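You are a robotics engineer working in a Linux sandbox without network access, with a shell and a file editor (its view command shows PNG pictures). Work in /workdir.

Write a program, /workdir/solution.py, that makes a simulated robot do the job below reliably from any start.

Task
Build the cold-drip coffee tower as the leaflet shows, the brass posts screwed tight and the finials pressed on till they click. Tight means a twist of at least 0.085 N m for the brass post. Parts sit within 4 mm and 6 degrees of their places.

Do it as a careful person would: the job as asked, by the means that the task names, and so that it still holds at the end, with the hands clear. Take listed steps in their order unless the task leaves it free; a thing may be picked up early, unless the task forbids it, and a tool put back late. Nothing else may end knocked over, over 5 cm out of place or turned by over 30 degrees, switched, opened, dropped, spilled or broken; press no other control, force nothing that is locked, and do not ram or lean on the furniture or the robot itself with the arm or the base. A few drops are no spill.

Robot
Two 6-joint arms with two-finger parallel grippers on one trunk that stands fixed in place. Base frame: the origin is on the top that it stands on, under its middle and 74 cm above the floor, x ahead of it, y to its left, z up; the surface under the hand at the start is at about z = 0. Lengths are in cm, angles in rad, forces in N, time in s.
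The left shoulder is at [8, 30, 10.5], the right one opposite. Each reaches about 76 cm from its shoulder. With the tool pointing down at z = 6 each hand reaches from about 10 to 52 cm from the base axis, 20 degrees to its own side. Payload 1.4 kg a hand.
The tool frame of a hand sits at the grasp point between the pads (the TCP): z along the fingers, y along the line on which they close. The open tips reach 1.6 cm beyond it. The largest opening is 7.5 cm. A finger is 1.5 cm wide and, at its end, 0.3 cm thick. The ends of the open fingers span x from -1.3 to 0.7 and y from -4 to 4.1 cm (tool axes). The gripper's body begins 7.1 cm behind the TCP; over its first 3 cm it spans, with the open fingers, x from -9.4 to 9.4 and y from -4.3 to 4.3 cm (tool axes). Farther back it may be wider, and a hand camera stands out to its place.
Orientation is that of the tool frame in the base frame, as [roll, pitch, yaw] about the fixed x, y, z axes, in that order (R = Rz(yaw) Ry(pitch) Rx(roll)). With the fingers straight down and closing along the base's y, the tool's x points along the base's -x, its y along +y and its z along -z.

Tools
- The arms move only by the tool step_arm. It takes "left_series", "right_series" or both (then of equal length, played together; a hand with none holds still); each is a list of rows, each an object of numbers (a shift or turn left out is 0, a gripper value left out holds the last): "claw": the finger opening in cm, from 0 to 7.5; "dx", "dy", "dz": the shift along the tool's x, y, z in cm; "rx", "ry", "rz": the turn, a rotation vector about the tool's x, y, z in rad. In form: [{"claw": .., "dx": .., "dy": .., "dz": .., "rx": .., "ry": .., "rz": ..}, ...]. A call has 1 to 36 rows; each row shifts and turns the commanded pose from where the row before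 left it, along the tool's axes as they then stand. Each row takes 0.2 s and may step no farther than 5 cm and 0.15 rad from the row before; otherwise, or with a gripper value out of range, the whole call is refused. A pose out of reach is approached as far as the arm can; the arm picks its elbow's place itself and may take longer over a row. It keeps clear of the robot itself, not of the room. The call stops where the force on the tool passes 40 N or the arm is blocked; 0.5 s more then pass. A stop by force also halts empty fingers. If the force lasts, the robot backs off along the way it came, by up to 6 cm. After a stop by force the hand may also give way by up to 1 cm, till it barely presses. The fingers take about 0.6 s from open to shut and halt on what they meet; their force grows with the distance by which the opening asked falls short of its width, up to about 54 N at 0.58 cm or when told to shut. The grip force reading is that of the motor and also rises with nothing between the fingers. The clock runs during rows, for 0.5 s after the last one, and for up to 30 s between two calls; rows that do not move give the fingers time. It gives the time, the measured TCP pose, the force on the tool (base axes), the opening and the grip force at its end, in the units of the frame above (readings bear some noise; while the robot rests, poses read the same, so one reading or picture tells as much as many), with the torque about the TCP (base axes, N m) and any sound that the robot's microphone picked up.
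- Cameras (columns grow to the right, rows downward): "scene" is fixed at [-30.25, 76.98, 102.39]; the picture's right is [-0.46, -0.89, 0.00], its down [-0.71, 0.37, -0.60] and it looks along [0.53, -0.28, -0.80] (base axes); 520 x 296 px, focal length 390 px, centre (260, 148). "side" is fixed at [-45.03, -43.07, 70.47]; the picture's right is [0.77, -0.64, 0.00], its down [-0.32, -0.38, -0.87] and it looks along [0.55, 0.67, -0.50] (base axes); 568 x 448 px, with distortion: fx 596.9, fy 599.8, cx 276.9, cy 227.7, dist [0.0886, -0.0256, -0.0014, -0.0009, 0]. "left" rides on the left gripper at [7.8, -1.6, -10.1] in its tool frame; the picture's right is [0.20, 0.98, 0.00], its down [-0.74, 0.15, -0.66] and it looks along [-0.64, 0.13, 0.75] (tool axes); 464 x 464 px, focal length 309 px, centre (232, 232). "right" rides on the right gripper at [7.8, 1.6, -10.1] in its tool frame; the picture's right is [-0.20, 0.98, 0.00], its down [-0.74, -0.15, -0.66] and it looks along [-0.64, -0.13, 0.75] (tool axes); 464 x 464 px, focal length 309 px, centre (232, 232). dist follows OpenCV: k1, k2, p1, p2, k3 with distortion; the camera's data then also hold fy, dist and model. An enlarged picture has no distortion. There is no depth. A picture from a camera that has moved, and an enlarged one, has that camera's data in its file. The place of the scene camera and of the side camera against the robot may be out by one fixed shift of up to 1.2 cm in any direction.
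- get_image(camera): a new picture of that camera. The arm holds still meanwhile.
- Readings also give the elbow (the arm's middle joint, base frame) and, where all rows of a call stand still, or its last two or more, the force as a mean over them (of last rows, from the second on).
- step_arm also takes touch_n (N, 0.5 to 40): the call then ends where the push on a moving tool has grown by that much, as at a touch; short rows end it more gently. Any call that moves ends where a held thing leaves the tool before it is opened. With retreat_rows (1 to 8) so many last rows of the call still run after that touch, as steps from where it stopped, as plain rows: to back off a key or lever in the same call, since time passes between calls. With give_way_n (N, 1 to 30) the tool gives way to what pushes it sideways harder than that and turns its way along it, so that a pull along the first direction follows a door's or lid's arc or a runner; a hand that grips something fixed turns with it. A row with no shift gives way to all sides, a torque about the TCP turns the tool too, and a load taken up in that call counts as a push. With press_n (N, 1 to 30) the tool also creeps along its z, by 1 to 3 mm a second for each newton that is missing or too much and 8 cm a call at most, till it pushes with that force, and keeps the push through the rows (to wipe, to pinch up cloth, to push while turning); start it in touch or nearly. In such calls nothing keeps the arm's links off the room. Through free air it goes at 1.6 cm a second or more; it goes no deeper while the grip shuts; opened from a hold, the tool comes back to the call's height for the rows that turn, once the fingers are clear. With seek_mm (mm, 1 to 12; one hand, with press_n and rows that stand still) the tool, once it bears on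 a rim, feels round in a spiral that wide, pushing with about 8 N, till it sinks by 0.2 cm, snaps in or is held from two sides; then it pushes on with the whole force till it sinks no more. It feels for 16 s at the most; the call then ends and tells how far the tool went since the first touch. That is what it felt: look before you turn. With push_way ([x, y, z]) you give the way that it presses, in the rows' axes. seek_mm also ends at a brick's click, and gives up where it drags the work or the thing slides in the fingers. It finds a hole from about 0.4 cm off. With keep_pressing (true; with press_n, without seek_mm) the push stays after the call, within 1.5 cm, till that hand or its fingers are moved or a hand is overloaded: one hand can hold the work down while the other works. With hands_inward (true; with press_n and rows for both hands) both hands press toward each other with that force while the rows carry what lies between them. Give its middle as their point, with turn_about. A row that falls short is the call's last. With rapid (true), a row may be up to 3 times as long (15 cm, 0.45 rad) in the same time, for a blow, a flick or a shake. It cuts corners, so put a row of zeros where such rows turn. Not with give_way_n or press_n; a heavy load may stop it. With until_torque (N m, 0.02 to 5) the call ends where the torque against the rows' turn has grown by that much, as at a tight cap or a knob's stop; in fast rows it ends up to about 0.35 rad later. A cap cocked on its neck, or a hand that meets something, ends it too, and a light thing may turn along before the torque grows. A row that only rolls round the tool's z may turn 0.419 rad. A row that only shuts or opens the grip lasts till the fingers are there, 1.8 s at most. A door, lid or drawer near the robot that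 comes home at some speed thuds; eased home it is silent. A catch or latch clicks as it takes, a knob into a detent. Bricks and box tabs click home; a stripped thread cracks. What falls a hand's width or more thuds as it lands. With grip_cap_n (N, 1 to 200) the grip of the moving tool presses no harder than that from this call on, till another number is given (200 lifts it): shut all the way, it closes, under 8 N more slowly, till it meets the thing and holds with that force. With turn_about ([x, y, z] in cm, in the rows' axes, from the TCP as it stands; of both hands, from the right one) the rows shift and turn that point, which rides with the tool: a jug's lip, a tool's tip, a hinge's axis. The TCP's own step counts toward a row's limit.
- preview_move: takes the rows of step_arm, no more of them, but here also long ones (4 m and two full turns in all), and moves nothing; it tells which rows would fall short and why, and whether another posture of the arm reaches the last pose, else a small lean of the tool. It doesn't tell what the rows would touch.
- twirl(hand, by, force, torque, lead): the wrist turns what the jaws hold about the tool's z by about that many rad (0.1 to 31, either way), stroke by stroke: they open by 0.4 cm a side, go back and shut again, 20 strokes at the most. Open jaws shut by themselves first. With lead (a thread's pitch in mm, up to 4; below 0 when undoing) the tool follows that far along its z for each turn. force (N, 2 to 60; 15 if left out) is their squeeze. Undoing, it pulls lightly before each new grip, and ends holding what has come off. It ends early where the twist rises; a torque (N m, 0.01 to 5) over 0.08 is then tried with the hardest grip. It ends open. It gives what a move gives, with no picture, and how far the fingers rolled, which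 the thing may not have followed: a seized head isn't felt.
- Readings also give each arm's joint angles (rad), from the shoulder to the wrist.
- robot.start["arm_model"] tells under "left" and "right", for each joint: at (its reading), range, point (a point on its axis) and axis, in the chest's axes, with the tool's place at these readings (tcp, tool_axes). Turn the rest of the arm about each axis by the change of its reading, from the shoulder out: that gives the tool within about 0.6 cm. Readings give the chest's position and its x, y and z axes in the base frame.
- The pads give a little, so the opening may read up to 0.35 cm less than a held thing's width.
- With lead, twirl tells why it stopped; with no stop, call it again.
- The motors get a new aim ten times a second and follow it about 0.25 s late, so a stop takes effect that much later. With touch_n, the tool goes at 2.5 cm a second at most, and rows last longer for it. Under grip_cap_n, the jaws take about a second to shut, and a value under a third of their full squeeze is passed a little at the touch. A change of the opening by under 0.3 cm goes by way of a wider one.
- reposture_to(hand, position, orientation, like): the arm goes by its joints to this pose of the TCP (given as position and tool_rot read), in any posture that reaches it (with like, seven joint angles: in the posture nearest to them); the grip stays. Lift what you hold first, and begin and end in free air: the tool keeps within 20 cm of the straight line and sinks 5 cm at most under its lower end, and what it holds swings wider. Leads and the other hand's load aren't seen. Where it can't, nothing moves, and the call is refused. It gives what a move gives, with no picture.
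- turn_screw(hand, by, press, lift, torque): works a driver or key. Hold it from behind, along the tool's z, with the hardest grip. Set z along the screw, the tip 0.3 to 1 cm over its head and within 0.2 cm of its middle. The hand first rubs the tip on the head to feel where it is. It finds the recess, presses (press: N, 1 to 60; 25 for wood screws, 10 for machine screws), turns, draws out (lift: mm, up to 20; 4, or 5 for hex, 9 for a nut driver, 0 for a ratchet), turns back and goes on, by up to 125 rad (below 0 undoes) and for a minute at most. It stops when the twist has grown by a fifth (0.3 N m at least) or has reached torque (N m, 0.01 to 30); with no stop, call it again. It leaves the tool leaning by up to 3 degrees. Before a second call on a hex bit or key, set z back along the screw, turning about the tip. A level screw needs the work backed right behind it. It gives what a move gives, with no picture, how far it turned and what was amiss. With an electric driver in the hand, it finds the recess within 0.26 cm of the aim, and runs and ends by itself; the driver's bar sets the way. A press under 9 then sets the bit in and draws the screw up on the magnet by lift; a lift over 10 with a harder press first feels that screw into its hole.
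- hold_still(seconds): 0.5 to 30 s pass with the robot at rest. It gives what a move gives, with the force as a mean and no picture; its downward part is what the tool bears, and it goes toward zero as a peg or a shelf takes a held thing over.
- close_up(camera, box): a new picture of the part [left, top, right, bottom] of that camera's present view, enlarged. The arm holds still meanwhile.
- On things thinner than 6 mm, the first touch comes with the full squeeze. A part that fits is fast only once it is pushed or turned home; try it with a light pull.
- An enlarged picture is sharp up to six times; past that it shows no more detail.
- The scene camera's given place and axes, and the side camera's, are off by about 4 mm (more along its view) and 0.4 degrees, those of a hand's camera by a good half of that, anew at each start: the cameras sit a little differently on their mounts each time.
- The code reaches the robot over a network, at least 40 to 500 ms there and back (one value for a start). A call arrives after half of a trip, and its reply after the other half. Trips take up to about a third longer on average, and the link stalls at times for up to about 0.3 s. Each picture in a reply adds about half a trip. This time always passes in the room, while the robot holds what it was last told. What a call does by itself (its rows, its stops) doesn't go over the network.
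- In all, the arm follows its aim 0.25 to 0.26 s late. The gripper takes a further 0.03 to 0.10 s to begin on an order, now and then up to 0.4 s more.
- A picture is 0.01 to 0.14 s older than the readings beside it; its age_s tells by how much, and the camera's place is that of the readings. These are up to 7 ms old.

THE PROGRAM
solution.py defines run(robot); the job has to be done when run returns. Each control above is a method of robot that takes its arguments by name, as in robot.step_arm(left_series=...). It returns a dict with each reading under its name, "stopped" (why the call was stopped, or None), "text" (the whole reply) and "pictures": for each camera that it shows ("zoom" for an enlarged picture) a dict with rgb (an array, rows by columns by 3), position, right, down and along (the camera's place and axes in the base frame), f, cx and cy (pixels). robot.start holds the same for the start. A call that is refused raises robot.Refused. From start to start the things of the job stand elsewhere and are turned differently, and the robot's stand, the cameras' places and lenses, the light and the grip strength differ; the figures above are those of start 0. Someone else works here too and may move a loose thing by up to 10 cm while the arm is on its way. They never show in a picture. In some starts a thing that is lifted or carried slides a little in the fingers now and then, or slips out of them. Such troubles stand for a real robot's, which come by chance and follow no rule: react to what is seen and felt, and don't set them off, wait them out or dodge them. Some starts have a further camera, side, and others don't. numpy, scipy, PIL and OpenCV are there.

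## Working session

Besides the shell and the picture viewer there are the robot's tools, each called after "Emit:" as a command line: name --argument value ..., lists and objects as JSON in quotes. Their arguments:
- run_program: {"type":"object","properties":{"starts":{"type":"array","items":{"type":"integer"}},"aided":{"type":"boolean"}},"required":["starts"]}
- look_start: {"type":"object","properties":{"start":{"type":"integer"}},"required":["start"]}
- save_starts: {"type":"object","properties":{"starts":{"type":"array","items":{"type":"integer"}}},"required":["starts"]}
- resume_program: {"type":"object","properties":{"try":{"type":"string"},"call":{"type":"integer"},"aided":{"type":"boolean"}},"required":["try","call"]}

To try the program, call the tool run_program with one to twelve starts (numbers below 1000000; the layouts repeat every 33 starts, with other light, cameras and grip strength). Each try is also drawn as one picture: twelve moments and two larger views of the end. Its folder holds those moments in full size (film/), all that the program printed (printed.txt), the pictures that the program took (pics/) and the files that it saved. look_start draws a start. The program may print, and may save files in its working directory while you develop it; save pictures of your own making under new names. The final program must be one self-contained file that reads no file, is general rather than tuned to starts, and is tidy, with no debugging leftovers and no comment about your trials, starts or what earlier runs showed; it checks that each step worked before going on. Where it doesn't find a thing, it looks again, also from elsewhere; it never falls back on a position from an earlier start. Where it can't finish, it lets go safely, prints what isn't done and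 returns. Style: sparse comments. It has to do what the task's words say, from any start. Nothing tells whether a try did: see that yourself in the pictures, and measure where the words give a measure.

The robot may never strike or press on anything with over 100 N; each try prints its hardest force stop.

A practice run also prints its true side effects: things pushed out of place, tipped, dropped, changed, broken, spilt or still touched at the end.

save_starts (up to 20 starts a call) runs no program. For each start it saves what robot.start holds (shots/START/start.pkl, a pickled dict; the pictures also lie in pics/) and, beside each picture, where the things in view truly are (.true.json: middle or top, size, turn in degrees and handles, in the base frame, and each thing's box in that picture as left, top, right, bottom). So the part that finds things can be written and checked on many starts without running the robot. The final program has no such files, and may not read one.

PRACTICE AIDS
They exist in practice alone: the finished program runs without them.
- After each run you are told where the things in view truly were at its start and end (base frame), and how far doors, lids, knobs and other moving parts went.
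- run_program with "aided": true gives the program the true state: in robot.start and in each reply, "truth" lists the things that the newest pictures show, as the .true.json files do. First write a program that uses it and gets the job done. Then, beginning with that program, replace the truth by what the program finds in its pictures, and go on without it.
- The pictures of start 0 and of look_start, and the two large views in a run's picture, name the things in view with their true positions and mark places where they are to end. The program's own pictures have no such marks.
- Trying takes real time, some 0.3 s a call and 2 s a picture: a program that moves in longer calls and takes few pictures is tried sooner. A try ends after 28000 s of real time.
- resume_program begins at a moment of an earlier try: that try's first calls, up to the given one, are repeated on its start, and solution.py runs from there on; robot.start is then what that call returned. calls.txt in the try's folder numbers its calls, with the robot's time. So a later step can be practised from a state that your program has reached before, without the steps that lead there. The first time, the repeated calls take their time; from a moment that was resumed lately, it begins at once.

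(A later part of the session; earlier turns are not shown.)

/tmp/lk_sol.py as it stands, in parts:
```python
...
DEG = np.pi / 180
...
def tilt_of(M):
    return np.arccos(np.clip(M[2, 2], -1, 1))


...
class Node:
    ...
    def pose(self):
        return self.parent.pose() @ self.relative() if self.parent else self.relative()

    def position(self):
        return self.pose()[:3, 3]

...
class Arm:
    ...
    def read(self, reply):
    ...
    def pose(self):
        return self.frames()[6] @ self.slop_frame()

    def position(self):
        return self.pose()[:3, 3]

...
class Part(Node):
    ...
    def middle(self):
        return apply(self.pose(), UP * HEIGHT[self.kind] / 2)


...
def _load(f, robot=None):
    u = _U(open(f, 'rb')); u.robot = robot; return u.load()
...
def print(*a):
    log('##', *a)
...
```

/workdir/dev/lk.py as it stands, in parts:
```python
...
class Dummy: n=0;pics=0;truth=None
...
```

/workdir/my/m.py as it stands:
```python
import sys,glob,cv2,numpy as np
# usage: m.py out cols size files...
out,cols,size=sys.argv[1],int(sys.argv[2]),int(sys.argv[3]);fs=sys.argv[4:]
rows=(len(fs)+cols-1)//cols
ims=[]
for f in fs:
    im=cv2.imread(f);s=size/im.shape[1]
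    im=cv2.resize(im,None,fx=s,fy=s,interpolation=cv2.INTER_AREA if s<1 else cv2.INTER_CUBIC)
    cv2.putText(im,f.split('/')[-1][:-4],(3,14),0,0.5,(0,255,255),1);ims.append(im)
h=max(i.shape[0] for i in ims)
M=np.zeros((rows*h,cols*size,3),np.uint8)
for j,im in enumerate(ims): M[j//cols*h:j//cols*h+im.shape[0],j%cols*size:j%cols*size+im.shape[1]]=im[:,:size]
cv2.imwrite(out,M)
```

```bash
cd /workdir; cat dev/wrap.py dev/lk.py dev/keep.sh dev/sum.sh dev/mocks.sh dev/mk.py; cat dev/mock.py
```

```text
# ======== development wrapper ========
import pickle, sys, time, traceback, io, os, json
np.set_printoptions(precision=2, suppress=True, linewidth=200)
_G = globals()
CFG = dict(until=99, resume=None, views=True, calls=1000, pics=290, cpu=420); _T0 = [0]
#CFG#
_NAMES={'tall glass beaker':'beaker','beaker collar':'collar','narrow coffee glass':'narrow','stemmed steel filter':'filter','steel drip spreader':'spreader','wide water glass':'wide','wooden water lid':'lid','brass drip valve':'valve','round deck':'deck','black post':'black','brass post':'brass','brass finial':'finial'}
class _P(pickle.Pickler):
    def persistent_id(s, o):
        if isinstance(o, type) and _G.get(o.__name__) is o and o.__module__ == Bench.__module__: return o.__name__
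        if isinstance(o, Spy): return '@robot'
class _U(pickle.Unpickler):
    robot = None
    def persistent_load(s, n): return s.robot if n == '@robot' else _G[n]
def _dump(o, f):
    with open(f, 'wb') as h: _P(h).dump(o)
def _load(f, robot=None):
    u = _U(open(f, 'rb')); u.robot = robot; return u.load()
_LOG = [None]
def log(*a):
    if _LOG[0] is None: _LOG[0] = open('log.txt', 'w', buffering=1)
    _print(*a, file=_LOG[0])
_print = print
def print(*a):
    log('##', *a)
class Spy:
    def __init__(s, robot):
        s.r, s.start, s.Refused, s.n, s.t, s.truth, s.pics = robot, robot.start, robot.Refused, 0, 0, None, 0
    def __getattr__(s, name):
        def f(**kw):
            if s.n > CFG['calls'] or s.pics > CFG['pics'] or time.process_time() - _T0[0] > CFG['cpu']: raise KeyError('dev cap')
            r = getattr(s.r, name)(**kw); s.n += 1
            if 'time_s' in r: s.t = r['time_s']
            if name in ('get_image', 'close_up'): s.truth = r.get('truth'); s.pics += 1
            else:
                side = 'left' if 'left_series' in kw else 'right'
                extra = [l for l in r["text"].split("\n") if l and "joints allow" not in l and not l.startswith(('right_', 'left_', 'chest', 'time', 'truth'))]
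                rows = kw.get(side + '_series', [])
                log(f'   {s.n} t{s.t:.0f} {name[:4]} {side[0]} n{len(rows)}', 'claw %.1f' % rows[0]['claw'] if rows and 'claw' in rows[0] else '', {k: v for k, v in kw.items() if 'series' not in k} or '',
                    r[side + '_position'], 'F', r[side + '_contact_force'], 'Tz', r[side + '_wrist_torque'][2], 'w', r[side + '_width'], r[side + '_finger_force'], r['stopped'] or '', ' | '.join(extra)[:300])
            return r
        return f
def _draw(pic, lines, blocks=()):
    sc = 1.5 if pic.size.max() < 700 else 1
    im = cv2.resize(pic.rgb[:, :, ::-1], None, fx=sc, fy=sc, interpolation=cv2.INTER_CUBIC)
    im = np.ascontiguousarray(np.clip(255 * (np.clip(im, 0, 255) / 255.) ** 0.75, 0, 255).astype(np.uint8))
    for l in lines:
        for x, y in l.uv: cv2.circle(im, (int((x * sc - .5) * 16), int((y * sc - .5) * 16)), 9, (0, 255, 0) if l.quality > .42 else (0, 0, 255), -1, cv2.LINE_AA, 4)
        cv2.putText(im, '%s %.2f' % (l.part.kind[:5], l.quality), tuple(int(v) for v in np.clip(l.uv.max(0) * sc, 0, im.shape[1] - 70)), 0, 0.4, (255, 255, 0), 1)
    return im
def _true(b, part):
    c = [t for t in b.robot.truth or [] if _NAMES.get(t['name']) == part.kind]
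    c = [(norm(np.array(t['centre']) - apply(part.pose(), UP * (HEIGHT[part.kind] if part.kind != 'base' else 0) / 2)), t) for t in c]
    return min(c, key=lambda a: a[0])[1] if c else None
Picture.__getstate__ = lambda s: {k: v for k, v in s.__dict__.items() if k not in ('rgb', 'smooth', 'levels', 'known')}
def _ps(s, d): s.__dict__.update(d); s.known = np.ones(s.size[::-1], bool)
Picture.__setstate__ = _ps
def _pc(s):
    o = Picture.__new__(Picture); o.__dict__.update(s.__dict__); return o
Picture.__copy__ = _pc
_MOVES = []
_rows = Arm.rows
def rows(a, path):
    out = _rows(a, path); a.dbg = (a.q.copy(), np.array(path), joints_for(a.side, a.command)); return out
Arm.rows = rows
_play = Bench.play
def play(b, arm, path, *a, **k):
    out = _play(b, arm, path, *a, **k)
    _MOVES.append(dict(n=b.robot.n, side=arm.side, q0=arm.dbg[0], path=arm.dbg[1][-4:], cmd=arm.dbg[2], q=arm.q.copy(), F=arm.force, free=k.get('free', True), rest=k.get('rest', 0), stopped=out, load=arm.load and arm.load.kind, play=arm.play, expected=arm.expected, reading=arm.reading, moves=arm.free_moves)); arm.dbg = None
    return out
Bench.play = play
_study = Bench.study
def study(b, name, data, wary=False):
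    if CFG['views']:
        os.makedirs('looks', exist_ok=True)
        _dump((b, name, dict(data, rgb=None) if name in SIDES else data, b.robot.pics, b.robot.truth), 'looks/%04d.pkl' % b.robot.n)
    t0 = time.process_time(); out = _study(b, name, data, wary)
    if out is None:
        log(f'   {b.robot.n} look {name} WARY'); return None
    log(f'   {b.robot.n} look {name} f{data["f"]:.0f} cpu{time.process_time() - t0:.1f}', ' '.join('%s%s:%.2f/%d' % (p.kind[:5], p.state[0].upper(), l.quality, 100 * len(l.uv) / l.whole) for p, l in out.items()) or 'REJECTED', 'MISSING' if b.missing() else '', *[p.kind for p in b.missing()])
    for p in out:
        if p.state == 'held' and (t := _true(b, p)): log('      held est-true', p.middle() - t['centre'], 'tilt est %.1f true' % (tilt_of(p.pose()) / DEG), t['tilt'], 'true', t['centre'])
    if CFG['views']:
        os.makedirs('views', exist_ok=True)
        cv2.imwrite('views/%04d.jpg' % b.robot.n, _draw(Picture(b.cameras[name], data), out.values()), [cv2.IMWRITE_JPEG_QUALITY, 80])
    return out
Bench.study = study
def _say(x):
    if isinstance(x, Station): return 'St(%s %s h%.0f lean%.0f cost%.1f at %s)' % (x.arm.side[0], x.place.kind, wrap(x.heading) / DEG, np.arctan2(levelled(x.grip)[0, 2], -x.grip[2, 2]) / DEG, x.price, x.point) + (' tilt%.0f' % (x.place.tilt / DEG) if x.place.tilt else '')
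    if isinstance(x, Place): return 'Place(%s %s)' % (x.kind, x.point())
    if isinstance(x, Part): return 'Part(%s %s tilt %.1f)' % (x.kind, x.position(), tilt_of(x.pose()) / DEG)
    if isinstance(x, Arm): return x.side
    if isinstance(x, (float, np.floating)): return '%.2f' % x
    if isinstance(x, tuple) and isinstance(x[-1], np.ndarray): return _say(x[0]) + str(x[1][[0, -1]] / DEG)
    if isinstance(x, (list, tuple)) and x and isinstance(x[0], Station): return '[%s .. %s]' % (_say(x[0]), _say(x[-1]))
    if isinstance(x, list) and x and isinstance(x[0], Place): return _say(x[0])
    if isinstance(x, (bool, int, str, type(None))) or isinstance(x, np.ndarray) and x.size < 4: return str(x)
    return ''
def _trace(cls, name, after=None):
    f = getattr(cls, name)
    def g(b, *a, **k):
        t0 = time.process_time()
        if after is not _off: log(f' > {name}', *map(_say, a))
        out = f(b, *a, **k)
        if after: log(f' < {name}', _say(out), after(b, *a), 'cpu%.1f' % (time.process_time() - t0))
        return out
    setattr(cls, name, g)
def _off(b, st, *a):
    p = st.arm.load
    return 'off %s h %.2f tilt %.1f' % (p.position() - st.place.point(), b.height_over(st), tilt_of(p.pose()) / DEG) if p else ''
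for _n in ('take', 'set_down', 'tighten', 'put_aside', 'find_tower', 'peek', 'lose', 'press_home', 'carry'): _trace(Builder, _n)
for _n in ('line_up', 'lower', 'twist'): _trace(Builder, _n, _off)
for _n in ('plan', 'plan_strokes'): _trace(Builder, _n, lambda *a: '')
_trace(Builder, 'confirm', lambda b, arm, p, pl, *a: 'miss %s tilt %.1f' % (p.relative()[:3, 3] - pl.offset, tilt_of(p.relative()) / DEG))
_take = Builder.take
_DROP = dict(steps=set(), k=-1)
def take(b, station):
    _take(b, station)
    if _DROP['k'] not in _DROP['steps'] or station.place.kind != LEAFLET[_DROP['k']]: return
    _DROP['steps'].discard(_DROP['k']); arm = station.arm; part = arm.load; rng = np.random.default_rng(b.robot.n)
    space, load = b.space(arm), (part.kind, part.relative())
    spots = [s for s in b.free_spots(5, [arm]) if s[0] > 17][:8] or b.free_spots(2, [arm])
    for _ in range(3000):
        tilt = rng.uniform(*{'finial': (70, 110), 'filter': (100, 140)}.get(part.kind, (50, 90))) * DEG
        N = at(spots[rng.integers(len(spots))] + UP * rng.uniform(4, 9), rng.uniform(0, 6.3)) @ frame(ry(tilt) @ rz(rng.uniform(0, 6.3))) @ at(-UP * HEIGHT[part.kind] / 2)
        q = space.aim(N @ inverse(load[1]))
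        if q is not None and abs((N @ inverse(load[1]))[2, 1]) < 0.5 and space.clearance(q, 7.5, load) > 1.2:
            try: b.go(arm, q); break
            except Trouble: pass
    log('INJECT', part.kind, part.middle(), 'tilt %.0f' % (tilt_of(part.pose()) / DEG))
    b.claw(arm, min(arm.width + 2.5, 7.5)); b.call('hold_still', seconds=1.5)
    load, arm.load = arm.load, None
    way = b.space(arm, spare=0).column(arm.pose(), arm.position(), [3, 7], -1)
    if way: b.follow(arm, [p for p, _ in way])
    b.claw(arm, 0); arm.load = load; b.check_load(arm)
Builder.take = take
def run(robot):
    if CFG.get('drops'):
        S = int(os.getcwd().split('start')[-1].split('_')[0]); rng = np.random.default_rng(S)
        kinds = rng.choice(CFG.get('kinds') or list(LYING), CFG['drops'], replace=False)
        _DROP['steps'] = {int(rng.choice([i for i, x in enumerate(LEAFLET) if x == k])) for k in kinds}
    spy = Spy(robot); steps = list(LEAFLET); b = None
    try:
        if CFG['resume']:
            S = int(os.getcwd().split('start')[-1].split('_')[0]); run_, k = CFG['resume'][S]
            b, steps, spy.n = _load('/workdir/runs/%03d_start%d/ck%02d.pkl' % (run_, S, k), spy)
        else:
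            b = Builder(spy); b.survey(); b.find_studs()
            log('SURVEY', spy.n, 't', spy.t, 'pics', spy.pics, 'cpu %.0f' % time.process_time(), *[_say(p) for p in b.parts], 'yaw %.1f' % (yaw_of(b.base.pose()) / DEG))
        while True:
            k = len(LEAFLET) - len(steps)
            _dump((b, steps, spy.n), 'ck%02d.pkl' % k)
            if not steps or k >= CFG['until']: break
            log(f'STEP {k} {steps[0]} call {spy.n} t {spy.t} cpu {time.process_time():.0f}')
            _DROP['k'] = k; b.fit(b.seat_for(steps[0])); steps.pop(0)
    except (Trouble, robot.Refused) as trouble:
        log(traceback.format_exc()); _print('Stopped:', trouble)
    except Exception:
        log(traceback.format_exc()); _print(traceback.format_exc()[-300:])
    try:
        if b and CFG['until'] > 20: b.leave()
    except Exception: log(traceback.format_exc())
    try:
        if b and spy.truth:
            T = {(t['name'], *t['centre']): t for c in b.cameras for t in robot.get_image(camera=c)['truth']}.values()
            o = np.round(b.base.position()[:2] * 2 - (0.0, 0)) / 2
            log('TRUE', o, *['%s %+.0f%+.0f z%.1f%s |' % (_NAMES[t['name']][:3], *(10 * (np.array(t['centre'][:2]) - o)), t['centre'][2], ' t%d' % t['tilt'] if t['tilt'] else '') for t in sorted(T, key=lambda t: t['centre'][2]) if t['name'] in _NAMES and norm(t['centre'][:2] - o) < 2])
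    except Exception: log(traceback.format_exc())
    pickle.dump(_MOVES, open('moves.pkl', 'wb'))
    log('END', len(LEAFLET) - len(steps), 'calls', spy.n, 't', spy.t, 'cpu %.0f' % time.process_time())
    _print('steps', len(LEAFLET) - len(steps), 'calls', spy.n, 'pics', spy.pics, 'cpu %.0f' % time.process_time())
"""offline access to the looks of a run"""
import sys,os,glob,pickle
_src=''.join(open(f).read() for f in sorted(glob.glob('/workdir/src/[a-z]_*.py')))+open('/workdir/dev/wrap.py').read().replace('#CFG#','CFG.update(views=False)')
open('/tmp/lk_sol.py','w').write(_src);exec(compile(_src,'/tmp/lk_sol.py','exec'))
_LOG[0]=open('/dev/null','w');print=_print
def _fill(b):
    for a in b.arms.values(): a.refused=getattr(a,'refused',[])
    b.daring=getattr(b,"daring",0);b.decoys=getattr(b,"decoys",[])
    for p in b.parts+[b.rack]:
        if not hasattr(p,"ray"):
            p.ray,p.handled=None,False;p.trusted=p.pose() if p.ever_seen else None
            if p.ever_seen and p.state!="held": b.known_free+=list(p.position()[:2]+circle(max(RADIUS[p.kind],4),8))
            if p is b.rack and p.ever_seen: p.state="loose"
class Dummy: n=0;pics=0;truth=None
def look_at(f):
    b,name,data,k,truth=_load(f,Dummy());d=os.path.dirname(os.path.dirname(f));n=int(os.path.basename(f)[:4])
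    if data['rgb'] is None: data['rgb']=cv2.imread(sorted((p for p in glob.glob(d+'/pics/*.png') if '/000_' not in p),key=lambda p:int(os.path.basename(p).split('_')[0]))[k-1])[:,:,::-1].copy()
    b.robot.truth=truth;_fill(b)
    return b,name,data
#!/bin/bash
# keep.sh NNN: copy what matters of a run to data/
for d in /workdir/runs/$1_start*; do s=${d##*start}; mkdir -p /workdir/data/$1/$s; cp -rl $d/{looks,pics,views,log.txt,moves.pkl} $d/ck*.pkl /workdir/data/$1/$s/ 2>/dev/null; done
#!/bin/bash
for d in /workdir/data/$1/*/; do echo "== $(basename $d) $(grep ^END $d/log.txt)"; awk '/^STEP/{st=$2} /^##/{k=st" "substr($0,4,100); sub(/; trying again/,"",k); c[k]++; if(c[k]==1) o[n++]=k} /leant on/{l++} /heard: /{if($0!~/snap/){match($0,/heard: [a-z, ]*/); h=h" ["st" "substr($0,RSTART+7,RLENGTH-7)"]"}} END{for(i=0;i<n&&i<7;i++) print "  ",c[o[i]]"x", o[i]; if(l||h) print "   leant",l+0,h}' $d/log.txt; done
#!/bin/bash
# mocks.sh RUN S...
export OMP_NUM_THREADS=1; r=$1; shift
printf "%s\n" "$@" | xargs -P2 -n1 timeout 280 python /workdir/dev/mock.py $r 2>&1 | cut -c1-330
import sys,glob
src=''.join(open(f).read() for f in sorted(glob.glob('/workdir/src/[a-z]_*.py')))
if sys.argv[1:]!=['final']: src+=open('/workdir/dev/wrap.py').read().replace('#CFG#','CFG.update(%s)'%','.join(sys.argv[1:]))
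compile(src,'solution.py','exec');open('/workdir/solution.py','w').write(src);print(len(src.split('\n')),'lines')
"""kinematic dry run from a survey checkpoint: python dev/mock.py RUN S [S..]"""
import sys,os,subprocess,json,pickle
src=''.join(open(f).read() for f in sorted(__import__('glob').glob('/workdir/src/[a-z]_*.py')))+open('/workdir/dev/wrap.py').read().replace('#CFG#','CFG.update(views=False,pics=999)')
open('/tmp/mock_sol.py','w').write(src);exec(compile(src,'/tmp/mock_sol.py','exec'))
class Refused(Exception): pass
class R:
    Refused=Refused
    def __init__(s,b):
        s.start={};s.t=0;s.b=b
        s.M={k:links(k,a.q)[6] for k,a in b.arms.items()};s.w={k:7.5 for k in SIDES};s.turn=0
        for k,a in b.arms.items(): a.command=a.reading=s.M[k]
    def step_arm(s,**kw):
        out=dict(stopped=None,text='');b=s.b
        for k in SIDES:
            rows=kw.get(k+'_series',[]);assert len(rows)<=36
            for r in rows:
                d=np.array([r.get(a,0.) for a in('dx','dy','dz','rx','ry','rz')]);assert norm(d[:3])<=5 and norm(d[3:])<=0.15
                if 'until_torque' in kw:
                    s.turn+=norm(d[3:])
                    if s.turn>18.8: out['stopped']='torque';break
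                s.M[k]=s.M[k]@frame(rot(d[3:]),d[:3]);s.t+=0.2
                assert slack(joints_for(k,s.M[k]))>-0.03,(k,joints_for(k,s.M[k]))
                if 'claw' in r:
                    s.w[k]=r['claw']
                    if r['claw']==0: s.w[k]=GRIPS[min([p for p in b.parts if p.kind in GRIPS and (p.state=='loose' or p.kind=='brass')],key=lambda p:norm(apply(p.pose(),UP*GRIPS[p.kind][0])-b.arms[k].position())-(4.4 if p.kind=='deck' else 0)).kind][1]
            if b.arms[k].load and b.arms[k].load.kind=='brass': s.turn=0
            q=joints_for(k,s.M[k]);g=SIDES[k]
            out.update({k+'_position':[float(v) for v in s.M[k][:3,3].round(2)],k+'_tool_rot':list(Rotation.from_matrix(s.M[k][:3,:3]).as_euler('xyz')),k+'_width':s.w[k],k+'_joint angles':[-g*q[0],q[1],0,q[2]+np.pi/2,q[3],g*q[4]+np.pi/2,-g*q[5]],k+'_contact_force':[0,0,0],k+'_wrist_torque':[0,0,0.3*(s.turn>18.8)],k+'_finger_force':0})
        s.t+=0.5;out['time_s']=round(s.t,1)
        return out
    def get_image(s,camera): return dict(pictures={camera:None})
    def close_up(s,camera,box): return dict(pictures={'zoom':None})
def study(b,name,data,wary=False):
    for p in b.parts: p.matched=True
    return {}
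Bench.study=study
Builder.press_home=lambda b,arm:None
FRICTION[:]=0;BACKLASH[0]=1e-9
def load(run_,S,k=0):
    b,steps,n=_load(f'/workdir/data/{run_}/{S}/ck{k:02d}.pkl',None);b.clicked=False;b.daring=0
    for a in b.arms.values(): a.refused=[]
    b.decoys=[]
    for p in b.parts: p.homes=[]
    for p in b.parts+[b.rack]:
        if not hasattr(p,"ray"):
            p.ray,p.handled=None,False;p.trusted=p.pose() if p.ever_seen else None
            if p.ever_seen: b.known_free+=list(p.position()[:2]+circle(max(RADIUS[p.kind],4),8))
            if p is b.rack and p.ever_seen: p.state="loose"
    b.robot=Spy(R(b));return b,steps
if __name__=='__main__':
  for S in sys.argv[2:]:
    os.makedirs(f'/tmp/mock{S}',exist_ok=True);os.chdir(f'/tmp/mock{S}');_LOG[0]=None;_T0[0]=time.process_time()
    b,steps=load(sys.argv[1],S)
    try:
        while steps:
            log('STEP',19-len(steps),steps[0]);b.fit(b.seat_for(steps[0]));steps.pop(0)
        b.leave()
    except Exception: log(traceback.format_exc())
    L=open('log.txt').read()
    _print(S,'left',steps[:1],'calls',b.robot.n,'t',b.robot.t,'cpu %.0f'%(time.process_time()-_T0[0]),'takes',L.count('> take'),sorted(set(l for l in L.split('\n') if l.startswith('##') or 'Error' in l)),flush=True)
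```

```bash
cd /workdir; sed -n 280,325p src/f_bench.py; cat dev/ed.py; dev/sum.sh 033
```

```text
        tiles = [self.snap(name, box) for box in boxes if ((uv[wanted] > box[:2]) & (uv[wanted] < box[2:])).all(1).any()]
        if tiles:
            self.study(name, stitched(tiles))

    def study(self, name, data, wary=False):
        """Corrects the estimate by a picture and finds in it what is missing or has moved. Returns the outlines by part.

        If wary, a picture that mostly goes against what is known is left unused, and the result is None.
        """
        picture, est, blocks, known = Picture(self.cameras[name], data), self.est, self.blocks(), self.known()
        eye = picture.camera.position()
        coarseness = {part: norm(part.middle() - eye) / picture.focal[0] for part in known}
        if name in SIDES and self.arms[name].load:
            self.notice_slide(picture, self.arms[name].load, blocks)
        before, sure = (est.x.copy(), est.P.copy()), self.sure_of(picture.camera)
        lines = track(est, [(picture, part) for part in known if coarseness[part] < 0.3], known, blocks)
        if wary and sure and sum(len(line.uv) * np.sign(0.42 - line.quality) for line in lines if line.part.state != 'held') > 15:
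            est.x, est.P = before
            return None
        plain, rejected = [line for line in lines if len(line.uv) > 0.7 * line.whole], False
        if not sure and sum(line.quality > 0.6 for line in lines) < max(2, 0.5 * len(plain)):
            est.x, est.P = before
            rejected = len(known) > 2
        for part in self.parts:
            part.matched = not rejected and any(line.part is part and line.quality >= part.least() for line in lines)
        if rejected:
            return {}
        for line in lines:
            if line.quality > line.part.least() + 0.13 and line.part.ray is not None and norm(unit(line.ray) - line.part.ray) > 0.2:
                self.trust(line.part)
            elif line.part.matched and line.part.ray is None:
                line.part.trusted = line.part.pose()
        for line in plain:
            if line.part.state == 'loose' and coarseness[line.part] < 0.2:
                line.part.doubts = 0 if line.part.matched else line.part.doubts + 1
        if any(part.matched for part in self.in_rack):
            for part in self.in_rack:
                part.doubts = 0
        wanted = [part for part in self.parts if part.state == 'missing' or any(line.part is part for line in plain) and part.doubts]
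        if wanted:
            self.discover(name, picture, wanted, blocks)
        for part in self.known():
            if part.state == 'loose' and part.doubts > 1:
                self.lose(part)
            elif part.state == 'loose' and part.matched and (part.kind in ALIKE or part.kind in BOLTED) and not part.fallen():
                self.identify(picture, part, blocks)
def sub(f,a,b,n=1):
    f='/workdir/src/'+f if '/' not in f else f
    s=open(f).read(); assert s.count(a)>=1,(f,a); assert n==0 or s.count(a)==1,('ambiguous',a); open(f,'w').write(s.replace(a,b))
def between(f,a,b,new):
    f='/workdir/src/'+f if '/' not in f else f
    s=open(f).read(); assert s.count(a)==1,(f,a,s.count(a)); i=s.index(a); j=s.index(b,i+len(a)) if b else len(s); open(f,'w').write(s[:i]+new+s[j:])
== 108 END 19 calls 606 t 1084.3 cpu 81
   1x 7 the filter has to be taken in another way
== 110 END 4 calls 939 t 1911.9 cpu 229
   1x 3 the right arm was stopped: out of reach
   1x 4 the collar is not where it was
   10x 4 the collar is not found
== 111 END 19 calls 613 t 1033.1 cpu 86
== 112 END 19 calls 638 t 1197.4 cpu 87
== 113 END 1 calls 109 t 298.9 cpu 121
   1x 0 the brass slipped out of the fingers
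   15x 1 no way to carry the brass
== 114 END 19 calls 641 t 1200.6 cpu 87
== 115 END 19 calls 729 t 1303.4 cpu 120
   3x 7 no way to carry the filter
   1x 7 the filter has to be taken anew
   2x 13 the finial is not where it was
== 116 END 6 calls 283 t 689.0 cpu 90
   15x 6 no way to carry the narrow
== 124 END 19 calls 651 t 1272.6 cpu 91
== 133 END 19 calls 695 t 1251.4 cpu 99
   1x 6 the narrow is not where it was
   1x 6 the left arm was stopped: stopped in row 10 (left hand): the arm was blocked; the commanded pose is 
   1x 6 the narrow has to be set down in another way
   1x 6 the narrow has to be taken anew
   1x 15 the finial is not where it was
== 138 END 16 calls 1301 t 2520.0 cpu 163
   6x 0 the brass does not go in
   2x 0 the brass has to be taken anew
   1x 0 the brass does not sit in its place
== 155 END 19 calls 609 t 1162.2 cpu 82
```

```bash
cd /workdir; grep -n -E "SURVEY|look|peek|lose" data/033/116/log.txt | head -30 | cut -c1-420
```

```text
3:   6 look scene f867 cpu3.8 REJECTED MISSING base deck collar narrow wide finial
4:   7 look left f309 cpu0.1 REJECTED MISSING base deck collar narrow wide finial
5:   8 look right f309 cpu0.1 REJECTED MISSING base deck collar narrow wide finial
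6: > peek    70
8:   10 look left f309 cpu1.1 deckL:0.93/75 beakeL:0.76/77 brassL:0.94/41 MISSING collar narrow wide
9: > peek    70
11:   12 look right f309 cpu1.6 baseL:0.84/90 deckL:0.78/95 deckL:0.88/66 lidL:0.90/55 beakeL:0.76/100 finiaL:0.92/100 finiaL:0.96/100 brassL:0.88/100 brassL:0.84/100 brassL:0.79/71 blackL:0.39/58 blackL:0.76/97 blackL:0.81/78 valveL:0.61/23 filteL:0.33/100 MISSING wide
12: > peek    70
14:   14 look left f309 cpu0.6 baseL:0.87/82 deckL:0.93/45 deckL:0.90/100 beakeL:0.77/31 finiaL:0.77/80 finiaL:0.87/100 brassL:0.83/100 brassL:0.77/76 brassL:0.83/67 blackL:0.96/12 blackL:0.99/36 valveL:0.91/51 MISSING wide
15: > peek    70
17:   16 look right f309 cpu1.0 baseL:0.93/60 deckL:0.78/13 deckL:0.84/10 collaL:0.94/74 lidL:0.89/100 beakeL:0.79/77 narroL:0.75/90 spreaL:0.81/43 filteL:0.60/41 finiaL:0.88/100 finiaL:0.88/100 finiaL:0.94/100 brassL:0.86/100 brassL:0.84/100 brassL:0.78/100 blackL:0.70/100 blackL:0.89/100 blackL:0.88/62 
18: > peek   None 60 [-0.29  0.81 -0.51]
20:   18 look left f309 cpu0.2 collaL:0.79/100 lidL:0.87/31 wideL:0.82/65 spreaL:0.85/59 finiaL:0.91/100 
21:SURVEY 18 t 30.1 pics 11 cpu 10 Part(base [36.45 26.84 -0.01] tilt 0.1) Part(deck [42.1  63.22  1.4 ] tilt 0.2) Part(deck [42.04 46.26  1.4 ] tilt 0.1) Part(collar [13.23 15.62  0.  ] tilt 0.4) Part(lid [26.17 -1.05 -0.02] tilt 0.2) Part(beaker [52.02 16.47  0.01] tilt 0.1) Part(narrow [41.28  9.63  0.  ] tilt 0.1) Part(wide [ 17.11 -12.33   0.01] tilt 0.1) Part(spreader [40.57 -9.56 -0.01] tilt 0.1) Part(filter [
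29:   21 look left f309 cpu0.3 deckL:0.92/63 deckL:0.92/77 brassL:0.77/93 brassL:0.74/74 brassL:0.86/75 blackL:0.86/94 blackL:0.82/100 blackL:0.92/63 valveL:0.85/60 
35:   26 look left f309 cpu0.3 baseB:0.97/23 deckL:0.88/27 beakeL:0.71/100 finiaL:0.85/100 brassH:0.94/74 
38:   29 look left f772 cpu0.2 baseB:0.93/19 beakeL:0.51/2 brassH:0.82/32 
40:   31 look left f772 cpu0.2 baseB:0.93/19 beakeL:0.55/3 brassH:0.84/32 
50:   38 look left f309 cpu0.2 baseB:0.97/17 deckL:0.89/24 beakeL:0.71/100 finiaL:0.86/100 brassB:0.88/97 
56:   40 look left f309 cpu0.2 baseB:0.92/51 deckL:0.87/72 deckL:0.88/71 beakeL:0.77/46 finiaL:0.78/45 brassB:0.79/100 
90:   74 look left f309 cpu0.2 baseB:0.91/57 deckL:0.87/58 deckL:0.87/63 beakeL:0.82/47 finiaL:0.85/77 brassB:0.79/100 
97:   76 look left f309 cpu0.2 deckL:0.91/75 deckL:0.94/69 brassL:0.78/94 brassL:0.83/76 blackL:0.85/89 blackL:0.90/85 valveL:0.79/59 
103:   81 look left f309 cpu0.3 baseB:0.94/49 deckL:0.88/14 beakeL:0.96/20 narroL:0.71/92 filteL:0.47/41 finiaL:0.92/100 brassB:0.91/100 brassH:0.90/73 
106:   84 look left f772 cpu0.3 baseB:0.77/32 beakeL:0.79/3 brassB:0.84/25 brassH:0.84/32 
108:   86 look left f772 cpu0.3 baseB:0.81/33 beakeL:0.80/3 brassB:0.81/25 brassH:0.86/31 
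110:   88 look left f772 cpu0.3 baseB:0.81/33 beakeL:0.63/3 brassB:0.79/24 brassH:0.88/31 
112:   90 look left f772 cpu0.3 baseB:0.81/34 beakeL:0.85/3 brassB:0.82/25 brassH:0.87/31 
127:   100 look left f309 cpu0.2 baseB:0.93/44 deckL:0.81/11 beakeL:0.72/67 narroL:0.72/92 filteL:0.48/41 finiaL:0.89/100 brassB:0.90/100 brassB:0.82/100 
133:   102 look left f309 cpu0.3 baseB:0.86/84 deckL:0.89/60 deckL:0.89/37 beakeL:0.74/97 narroL:0.78/51 finiaL:0.88/100 finiaL:0.92/100 brassB:0.86/100 brassB:0.85/100 filteL:0.36/35 
167:   136 look left f309 cpu0.3 baseB:0.87/87 deckL:0.90/43 deckL:0.88/26 beakeL:0.73/80 narroL:0.78/49 finiaL:0.89/100 finiaL:0.93/100 brassB:0.87/65 brassB:0.87/100 filteL:0.34/41 
```

```bash
cd /workdir; grep -v "step [lr]" data/033/113/log.txt | sed -n 14,70p | cut -c1-330
```

```text
 > peek   None 60 [-0.38 -0.82 -0.43]
   22 look right f309 cpu0.3 baseL:0.91/41 deckL:0.87/24 deckL:0.92/7 collaL:0.88/100 lidL:0.84/31 narroL:0.71/100 
 > peek   None 36
   24 look left f309 cpu0.3 baseL:0.86/100 collaL:0.89/100 lidL:0.87/100 beakeL:0.86/62 narroL:0.70/58 wideL:0.80/81 spreaL:0.75/100 finiaL:0.87/73 finiaL:0.83/100 
SURVEY 24 t 38.3 pics 15 cpu 11 Part(base [36.56 16.99 -0.  ] tilt 0.1) Part(deck [41.3  38.76  1.39] tilt 0.1) Part(deck [43.1  55.65  1.39] tilt 0.1) Part(collar [13.66 -9.62 -0.02] tilt 0.2) Part(lid [32.33 -1.65 -0.02] tilt 0.2) Part(beaker [42.4  -1.87  0.03] tilt 0.2) Part(narrow [11.41  6.43  0.02] tilt 0.2) Part(wide [51
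STEP 0 brass call 24 t 38.3 cpu 11
 > carry Place(brass [27.67 35.07  0.73]) Place(brass [42.05 16.98  2.73])
 > plan Place(brass [27.67 35.07  0.73]) Place(brass [42.05 16.98  2.73])
 < plan [St(l brass h15 lean22 cost0.2 at [27.67 35.07  0.73]) .. St(l brass h-24 lean22 cost0.6 at [42.05 16.98  2.73])]  cpu1.9
 > take St(l brass h15 lean22 cost0.2 at [27.67 35.07  0.73])
   27 look left f309 cpu0.3 baseB:0.90/29 deckL:0.90/91 deckL:0.88/78 brassL:0.82/89 brassL:0.82/100 brassL:0.84/92 blackL:0.79/27 blackL:0.84/53 
 > lose Part(brass [27.81 35.16  9.35] tilt 0.2)
## the brass slipped out of the fingers; trying again
 > peek   
   32 look left f309 cpu4.9 baseB:0.89/36 deckL:0.82/84 deckL:0.89/75 brassL:0.84/95 brassL:0.90/95 blackL:0.86/100 blackL:0.87/100 blackL:0.90/74 MISSING brass
 > peek   
   34 look left f309 cpu4.8 baseB:0.90/63 deckL:0.80/55 deckL:0.88/77 finiaL:0.78/77 brassL:0.86/88 brassL:0.88/100 blackL:0.87/100 blackL:0.87/100 blackL:0.95/62 MISSING brass
 > peek   
   36 look left f309 cpu5.2 baseB:0.89/92 deckL:0.81/64 deckL:0.88/100 wideL:0.68/54 finiaL:0.85/100 finiaL:0.86/80 finiaL:0.68/86 brassL:0.87/100 brassL:0.90/39 blackL:0.86/100 blackL:0.98/44 MISSING brass
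 > peek   
   38 look left f309 cpu5.0 baseB:0.89/100 deckL:0.73/38 deckL:0.88/56 finiaL:0.79/100 finiaL:0.81/75 brassL:0.89/88 brassL:0.87/84 blackL:0.89/100 blackL:0.93/100 blackL:0.91/100 valveL:0.87/33 
 > peek   None 60 [ 0.46  0.66 -0.6 ]
   40 look left f309 cpu0.4 baseB:0.94/77 deckL:0.86/97 lidL:0.87/100 beakeL:0.81/100 spreaL:0.79/100 filteL:0.83/52 finiaL:0.88/61 finiaL:0.87/100 brassL:0.77/61 blackL:0.88/77 brassL:0.27/43 
 > peek   None 60 [ 0.46  0.66 -0.6 ]
   42 look left f309 cpu0.4 baseB:0.92/90 deckL:0.84/88 deckL:0.91/31 beakeL:0.81/66 wideL:0.81/100 filteL:0.75/25 finiaL:0.82/72 brassL:0.86/85 brassL:0.79/34 blackL:0.91/71 brassL:0.41/46 
 > lose Part(brass [28.81 35.42  1.26] tilt 88.9)
   43 look side f1035 cpu3.5 baseB:0.90/48 deckL:0.83/100 deckL:0.87/75 collaL:0.90/100 lidL:0.81/23 narroL:0.69/74 spreaL:0.77/29 finiaL:0.87/100 brassL:0.76/32 blackL:0.69/31 MISSING brass
 > peek   
   45 look left f309 cpu3.6 deckL:0.82/62 deckL:0.87/77 brassL:0.93/100 brassL:0.91/53 blackL:0.80/100 blackL:0.84/100 blackL:0.82/100 valveL:0.84/81 MISSING brass
 > peek   
   47 look right f309 cpu0.6 baseB:0.91/100 deckL:0.82/63 deckL:0.81/50 narroL:0.81/68 finiaL:0.86/100 finiaL:0.91/100 finiaL:0.90/100 brassL:0.84/100 brassL:0.81/88 blackL:0.74/100 blackL:0.70/100 blackL:0.77/77 valveL:0.72/48 
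 > peek   None 60 [ 0.13  0.91 -0.4 ]
   49 look left f309 cpu0.3 deckL:0.84/99 deckL:0.86/62 brassL:0.86/100 brassL:0.86/99 brassL:0.84/100 blackL:0.80/16 blackL:0.72/59 blackL:0.92/7 
 > carry Place(brass [26.3  40.38  0.78]) Place(brass [42.09 17.    2.72])
 > plan Place(brass [26.3  40.38  0.78]) Place(brass [42.09 17.    2.72])
 < plan [St(l brass h27 lean16 cost0.4 at [24.89 45.71  0.76]) .. St(l brass h-12 lean16 cost0.6 at [42.09 17.    2.72])]  cpu2.2
 > take St(l brass h27 lean16 cost0.4 at [24.89 45.71  0.76])
   51 look left f309 cpu0.2 deckL:0.87/84 deckL:0.86/81 brassL:0.90/85 brassL:0.92/84 brassL:0.86/100 blackL:0.91/38 valveL:0.82/100 
 > set_down St(l brass h-6 lean16 cost0.6 at [42.09 17.    2.72])
   56 look left f309 cpu0.3 baseB:0.94/34 deckL:0.85/20 beakeL:0.79/11 wideL:0.71/100 finiaL:0.89/58 brassH:0.89/75 
   59 look left f772 cpu0.3 baseB:0.92/22 finiaL:0.79/75 brassH:0.79/31 
   61 look left f776 cpu0.2 baseB:0.93/21 finiaL:0.82/76 brassH:0.79/30 
   63 look left f776 cpu0.2 baseB:0.93/21 finiaL:0.83/76 brassH:0.78/30 
 < line_up None off [-0.04  0.09  1.16] h 1.16 tilt 0.3 cpu0.8
 < lower  off [-0.22  0.09  0.73] h 0.83 tilt 0.2 cpu0.0
 < twist None off [-0.03 -0.02  0.39] h 0.39 tilt 0.1 cpu0.0
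 < lower  off [ 0.02 -0.02 -0.12] h -0.06 tilt 0.1 cpu0.0
 > confirm left Part(brass [42.09 16.99  2.74] tilt 0.1) Place(brass [42.08 16.99  2.74])
   71 look left f309 cpu0.2 baseB:0.97/22 deckL:0.86/20 beakeL:0.73/8 wideL:0.71/100 finiaL:0.83/75 brassB:0.80/100 
 < confirm None miss [ 0.06 -0.01 -0.08] tilt 0.1 cpu0.3
 > tighten Part(brass [42.09 17.    2.74] tilt 0.1)
 > plan_strokes Part(brass [42.09 17.    2.74] tilt 0.1)
 < plan_strokes St(l brass h30 lean0 cost1.7 at [42.09 17.    2.74])[  90.19 -109.81]  cpu0.2
   74 look left f309 cpu0.2 baseB:0.94/48 deckL:0.83/100 deckL:0.89/74 wideL:0.74/63 finiaL:0.88/100 brassB:0.82/100 
   108 look left f309 cpu0.2 baseB:0.93/57 deckL:0.84/100 deckL:0.88/82 wideL:0.75/62 finiaL:0.84/100 brassB:0.83/100 
STEP 1 brass call 108 t 264.6 cpu 51
 > carry Place(brass [26.31 40.38  0.77]) Place(brass [33.84 12.21  2.73])
```

```bash
cd /workdir; export OMP_NUM_THREADS=1; python - <<'E'
exec(open('dev/lk.py').read())
b,steps,n=_load('data/033/113/ck01.pkl',Dummy())
for p in b.parts+[b.rack]:
    print(p.kind,p.state,p.position(),'mid',p.middle(),'tilt %.0f'%(tilt_of(p.pose())/DEG),p in b.in_rack,p.ray is None)
E
ls runs/033_start113 runs/033_start113/film; sed -n '/^STEP 0/,/slipped/p' data/033/113/log.txt | cut -c1-300
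```

```text
base built [36.6  16.98  0.01] mid [36.59 16.97  1.78] tilt 0 False True
deck loose [41.32 38.75  1.39] mid [41.32 38.75  1.89] tilt 0 False True
deck loose [43.16 55.66  1.39] mid [43.16 55.66  1.89] tilt 0 False True
collar loose [13.68 -9.61 -0.02] mid [13.68 -9.61  0.82] tilt 0 False True
lid loose [32.35 -1.65 -0.01] mid [32.35 -1.65  0.83] tilt 0 False True
beaker loose [42.42 -1.87  0.03] mid [42.4  -1.86  3.73] tilt 0 False True
narrow loose [11.45  6.42  0.02] mid [11.46  6.42  3.32] tilt 0 False True
wide loose [51.97  5.53  0.01] mid [51.96  5.54  3.61] tilt 0 False True
spreader loose [ 33.74 -18.26  -0.01] mid [ 33.74 -18.26   0.83] tilt 0 False True
filter loose [ 51.22 -13.65  -0.01] mid [ 51.22 -13.65   1.84] tilt 0 False True
finial loose [19.15 25.11  0.01] mid [19.15 25.11  1.11] tilt 0 False True
finial loose [48.07 15.49  0.  ] mid [48.07 15.49  1.1 ] tilt 0 False True
finial loose [23.47 12.74  0.  ] mid [23.47 12.74  1.1 ] tilt 0 False True
brass loose [26.31 40.37  0.77] mid [26.31 40.38  6.67] tilt 0 False True
brass loose [26.3  40.38  0.76] mid [26.31 40.38  6.66] tilt 0 True True
brass built [42.09 16.98  2.41] mid [42.09 17.    8.31] tilt 0 False True
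black loose [22.31 33.63  0.78] mid [22.31 33.62  6.28] tilt 0 True True
black loose [20.91 38.96  0.76] mid [20.9  38.95  6.26] tilt 0 True True
black loose [19.48 44.27  0.76] mid [19.49 44.26  6.26] tilt 0 True True
valve loose [20.52 51.25  1.12] mid [20.51 51.26  5.82] tilt 0 True True
rack loose [22.76 42.81 -0.02] mid [22.77 42.8   1.38] tilt 0 False True
runs/033_start113:
calls.txt
ck00.pkl
ck01.pkl
film
film.png
log.txt
looks
moves.pkl
pics
printed.txt
solution.py
views

runs/033_start113/film:
00_0s.png
01_13s.png
02_38s.png
03_53s.png
04_70s.png
05_97s.png
06_112s.png
07_137s.png
08_163s.png
09_200s.png
10_252s.png
11_299s.png
STEP 0 brass call 24 t 38.3 cpu 11
 > carry Place(brass [27.67 35.07  0.73]) Place(brass [42.05 16.98  2.73])
 > plan Place(brass [27.67 35.07  0.73]) Place(brass [42.05 16.98  2.73])
 < plan [St(l brass h15 lean22 cost0.2 at [27.67 35.07  0.73]) .. St(l brass h-24 lean22 cost0.6 at [42.05 16.98  2.73])]  cpu1.9
 > take St(l brass h15 lean22 cost0.2 at [27.67 35.07  0.73])
   25 t43 step l n1 claw 4.1  [26.92, 23.05, 13.99] F [2.5, 0.3, 1.2] Tz 0.03 w 4.1 0.0  
   26 t47 step l n18 claw 4.1  [27.27, 35.24, 17.83] F [1.8, 0.2, 1.7] Tz -0.02 w 4.1 0.1  
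   27 look left f309 cpu0.3 baseB:0.90/29 deckL:0.90/91 deckL:0.88/78 brassL:0.82/89 brassL:0.82/100 brassL:0.84/92 blackL:0.79/27 blackL:0.84/53 
   28 t50 step l n8   [27.26, 35.52, 9.32] F [0.0, -0.2, 1.1] Tz 0.05 w 4.1 0.1  
   29 t51 step l n1 claw 0.0 {'grip_cap_n': 200} [27.28, 35.42, 9.3] F [2.5, 0.9, 2.3] Tz 0.02 w 1.61 50.5  
   30 t53 step l n7   [27.57, 35.45, 17.91] F [-1.2, 0.2, 1.1] Tz -0.01 w 0.0 29.4 stopped in row 7 (left hand): the held thing left the tool; the commanded pose is now the measured one stopped in row 7 (left hand): the held thing left the tool; the commanded pose is now the measured one
 > lose Part(brass [27.81 35.16  9.35] tilt 0.2)
## the brass slipped out of the fingers; trying again
```

```bash
cd /workdir; python my/m.py my/a113.jpg 3 560 data/033/113/views/00{27,32,38,40,45,49}.jpg
```

```text
(no output)
```

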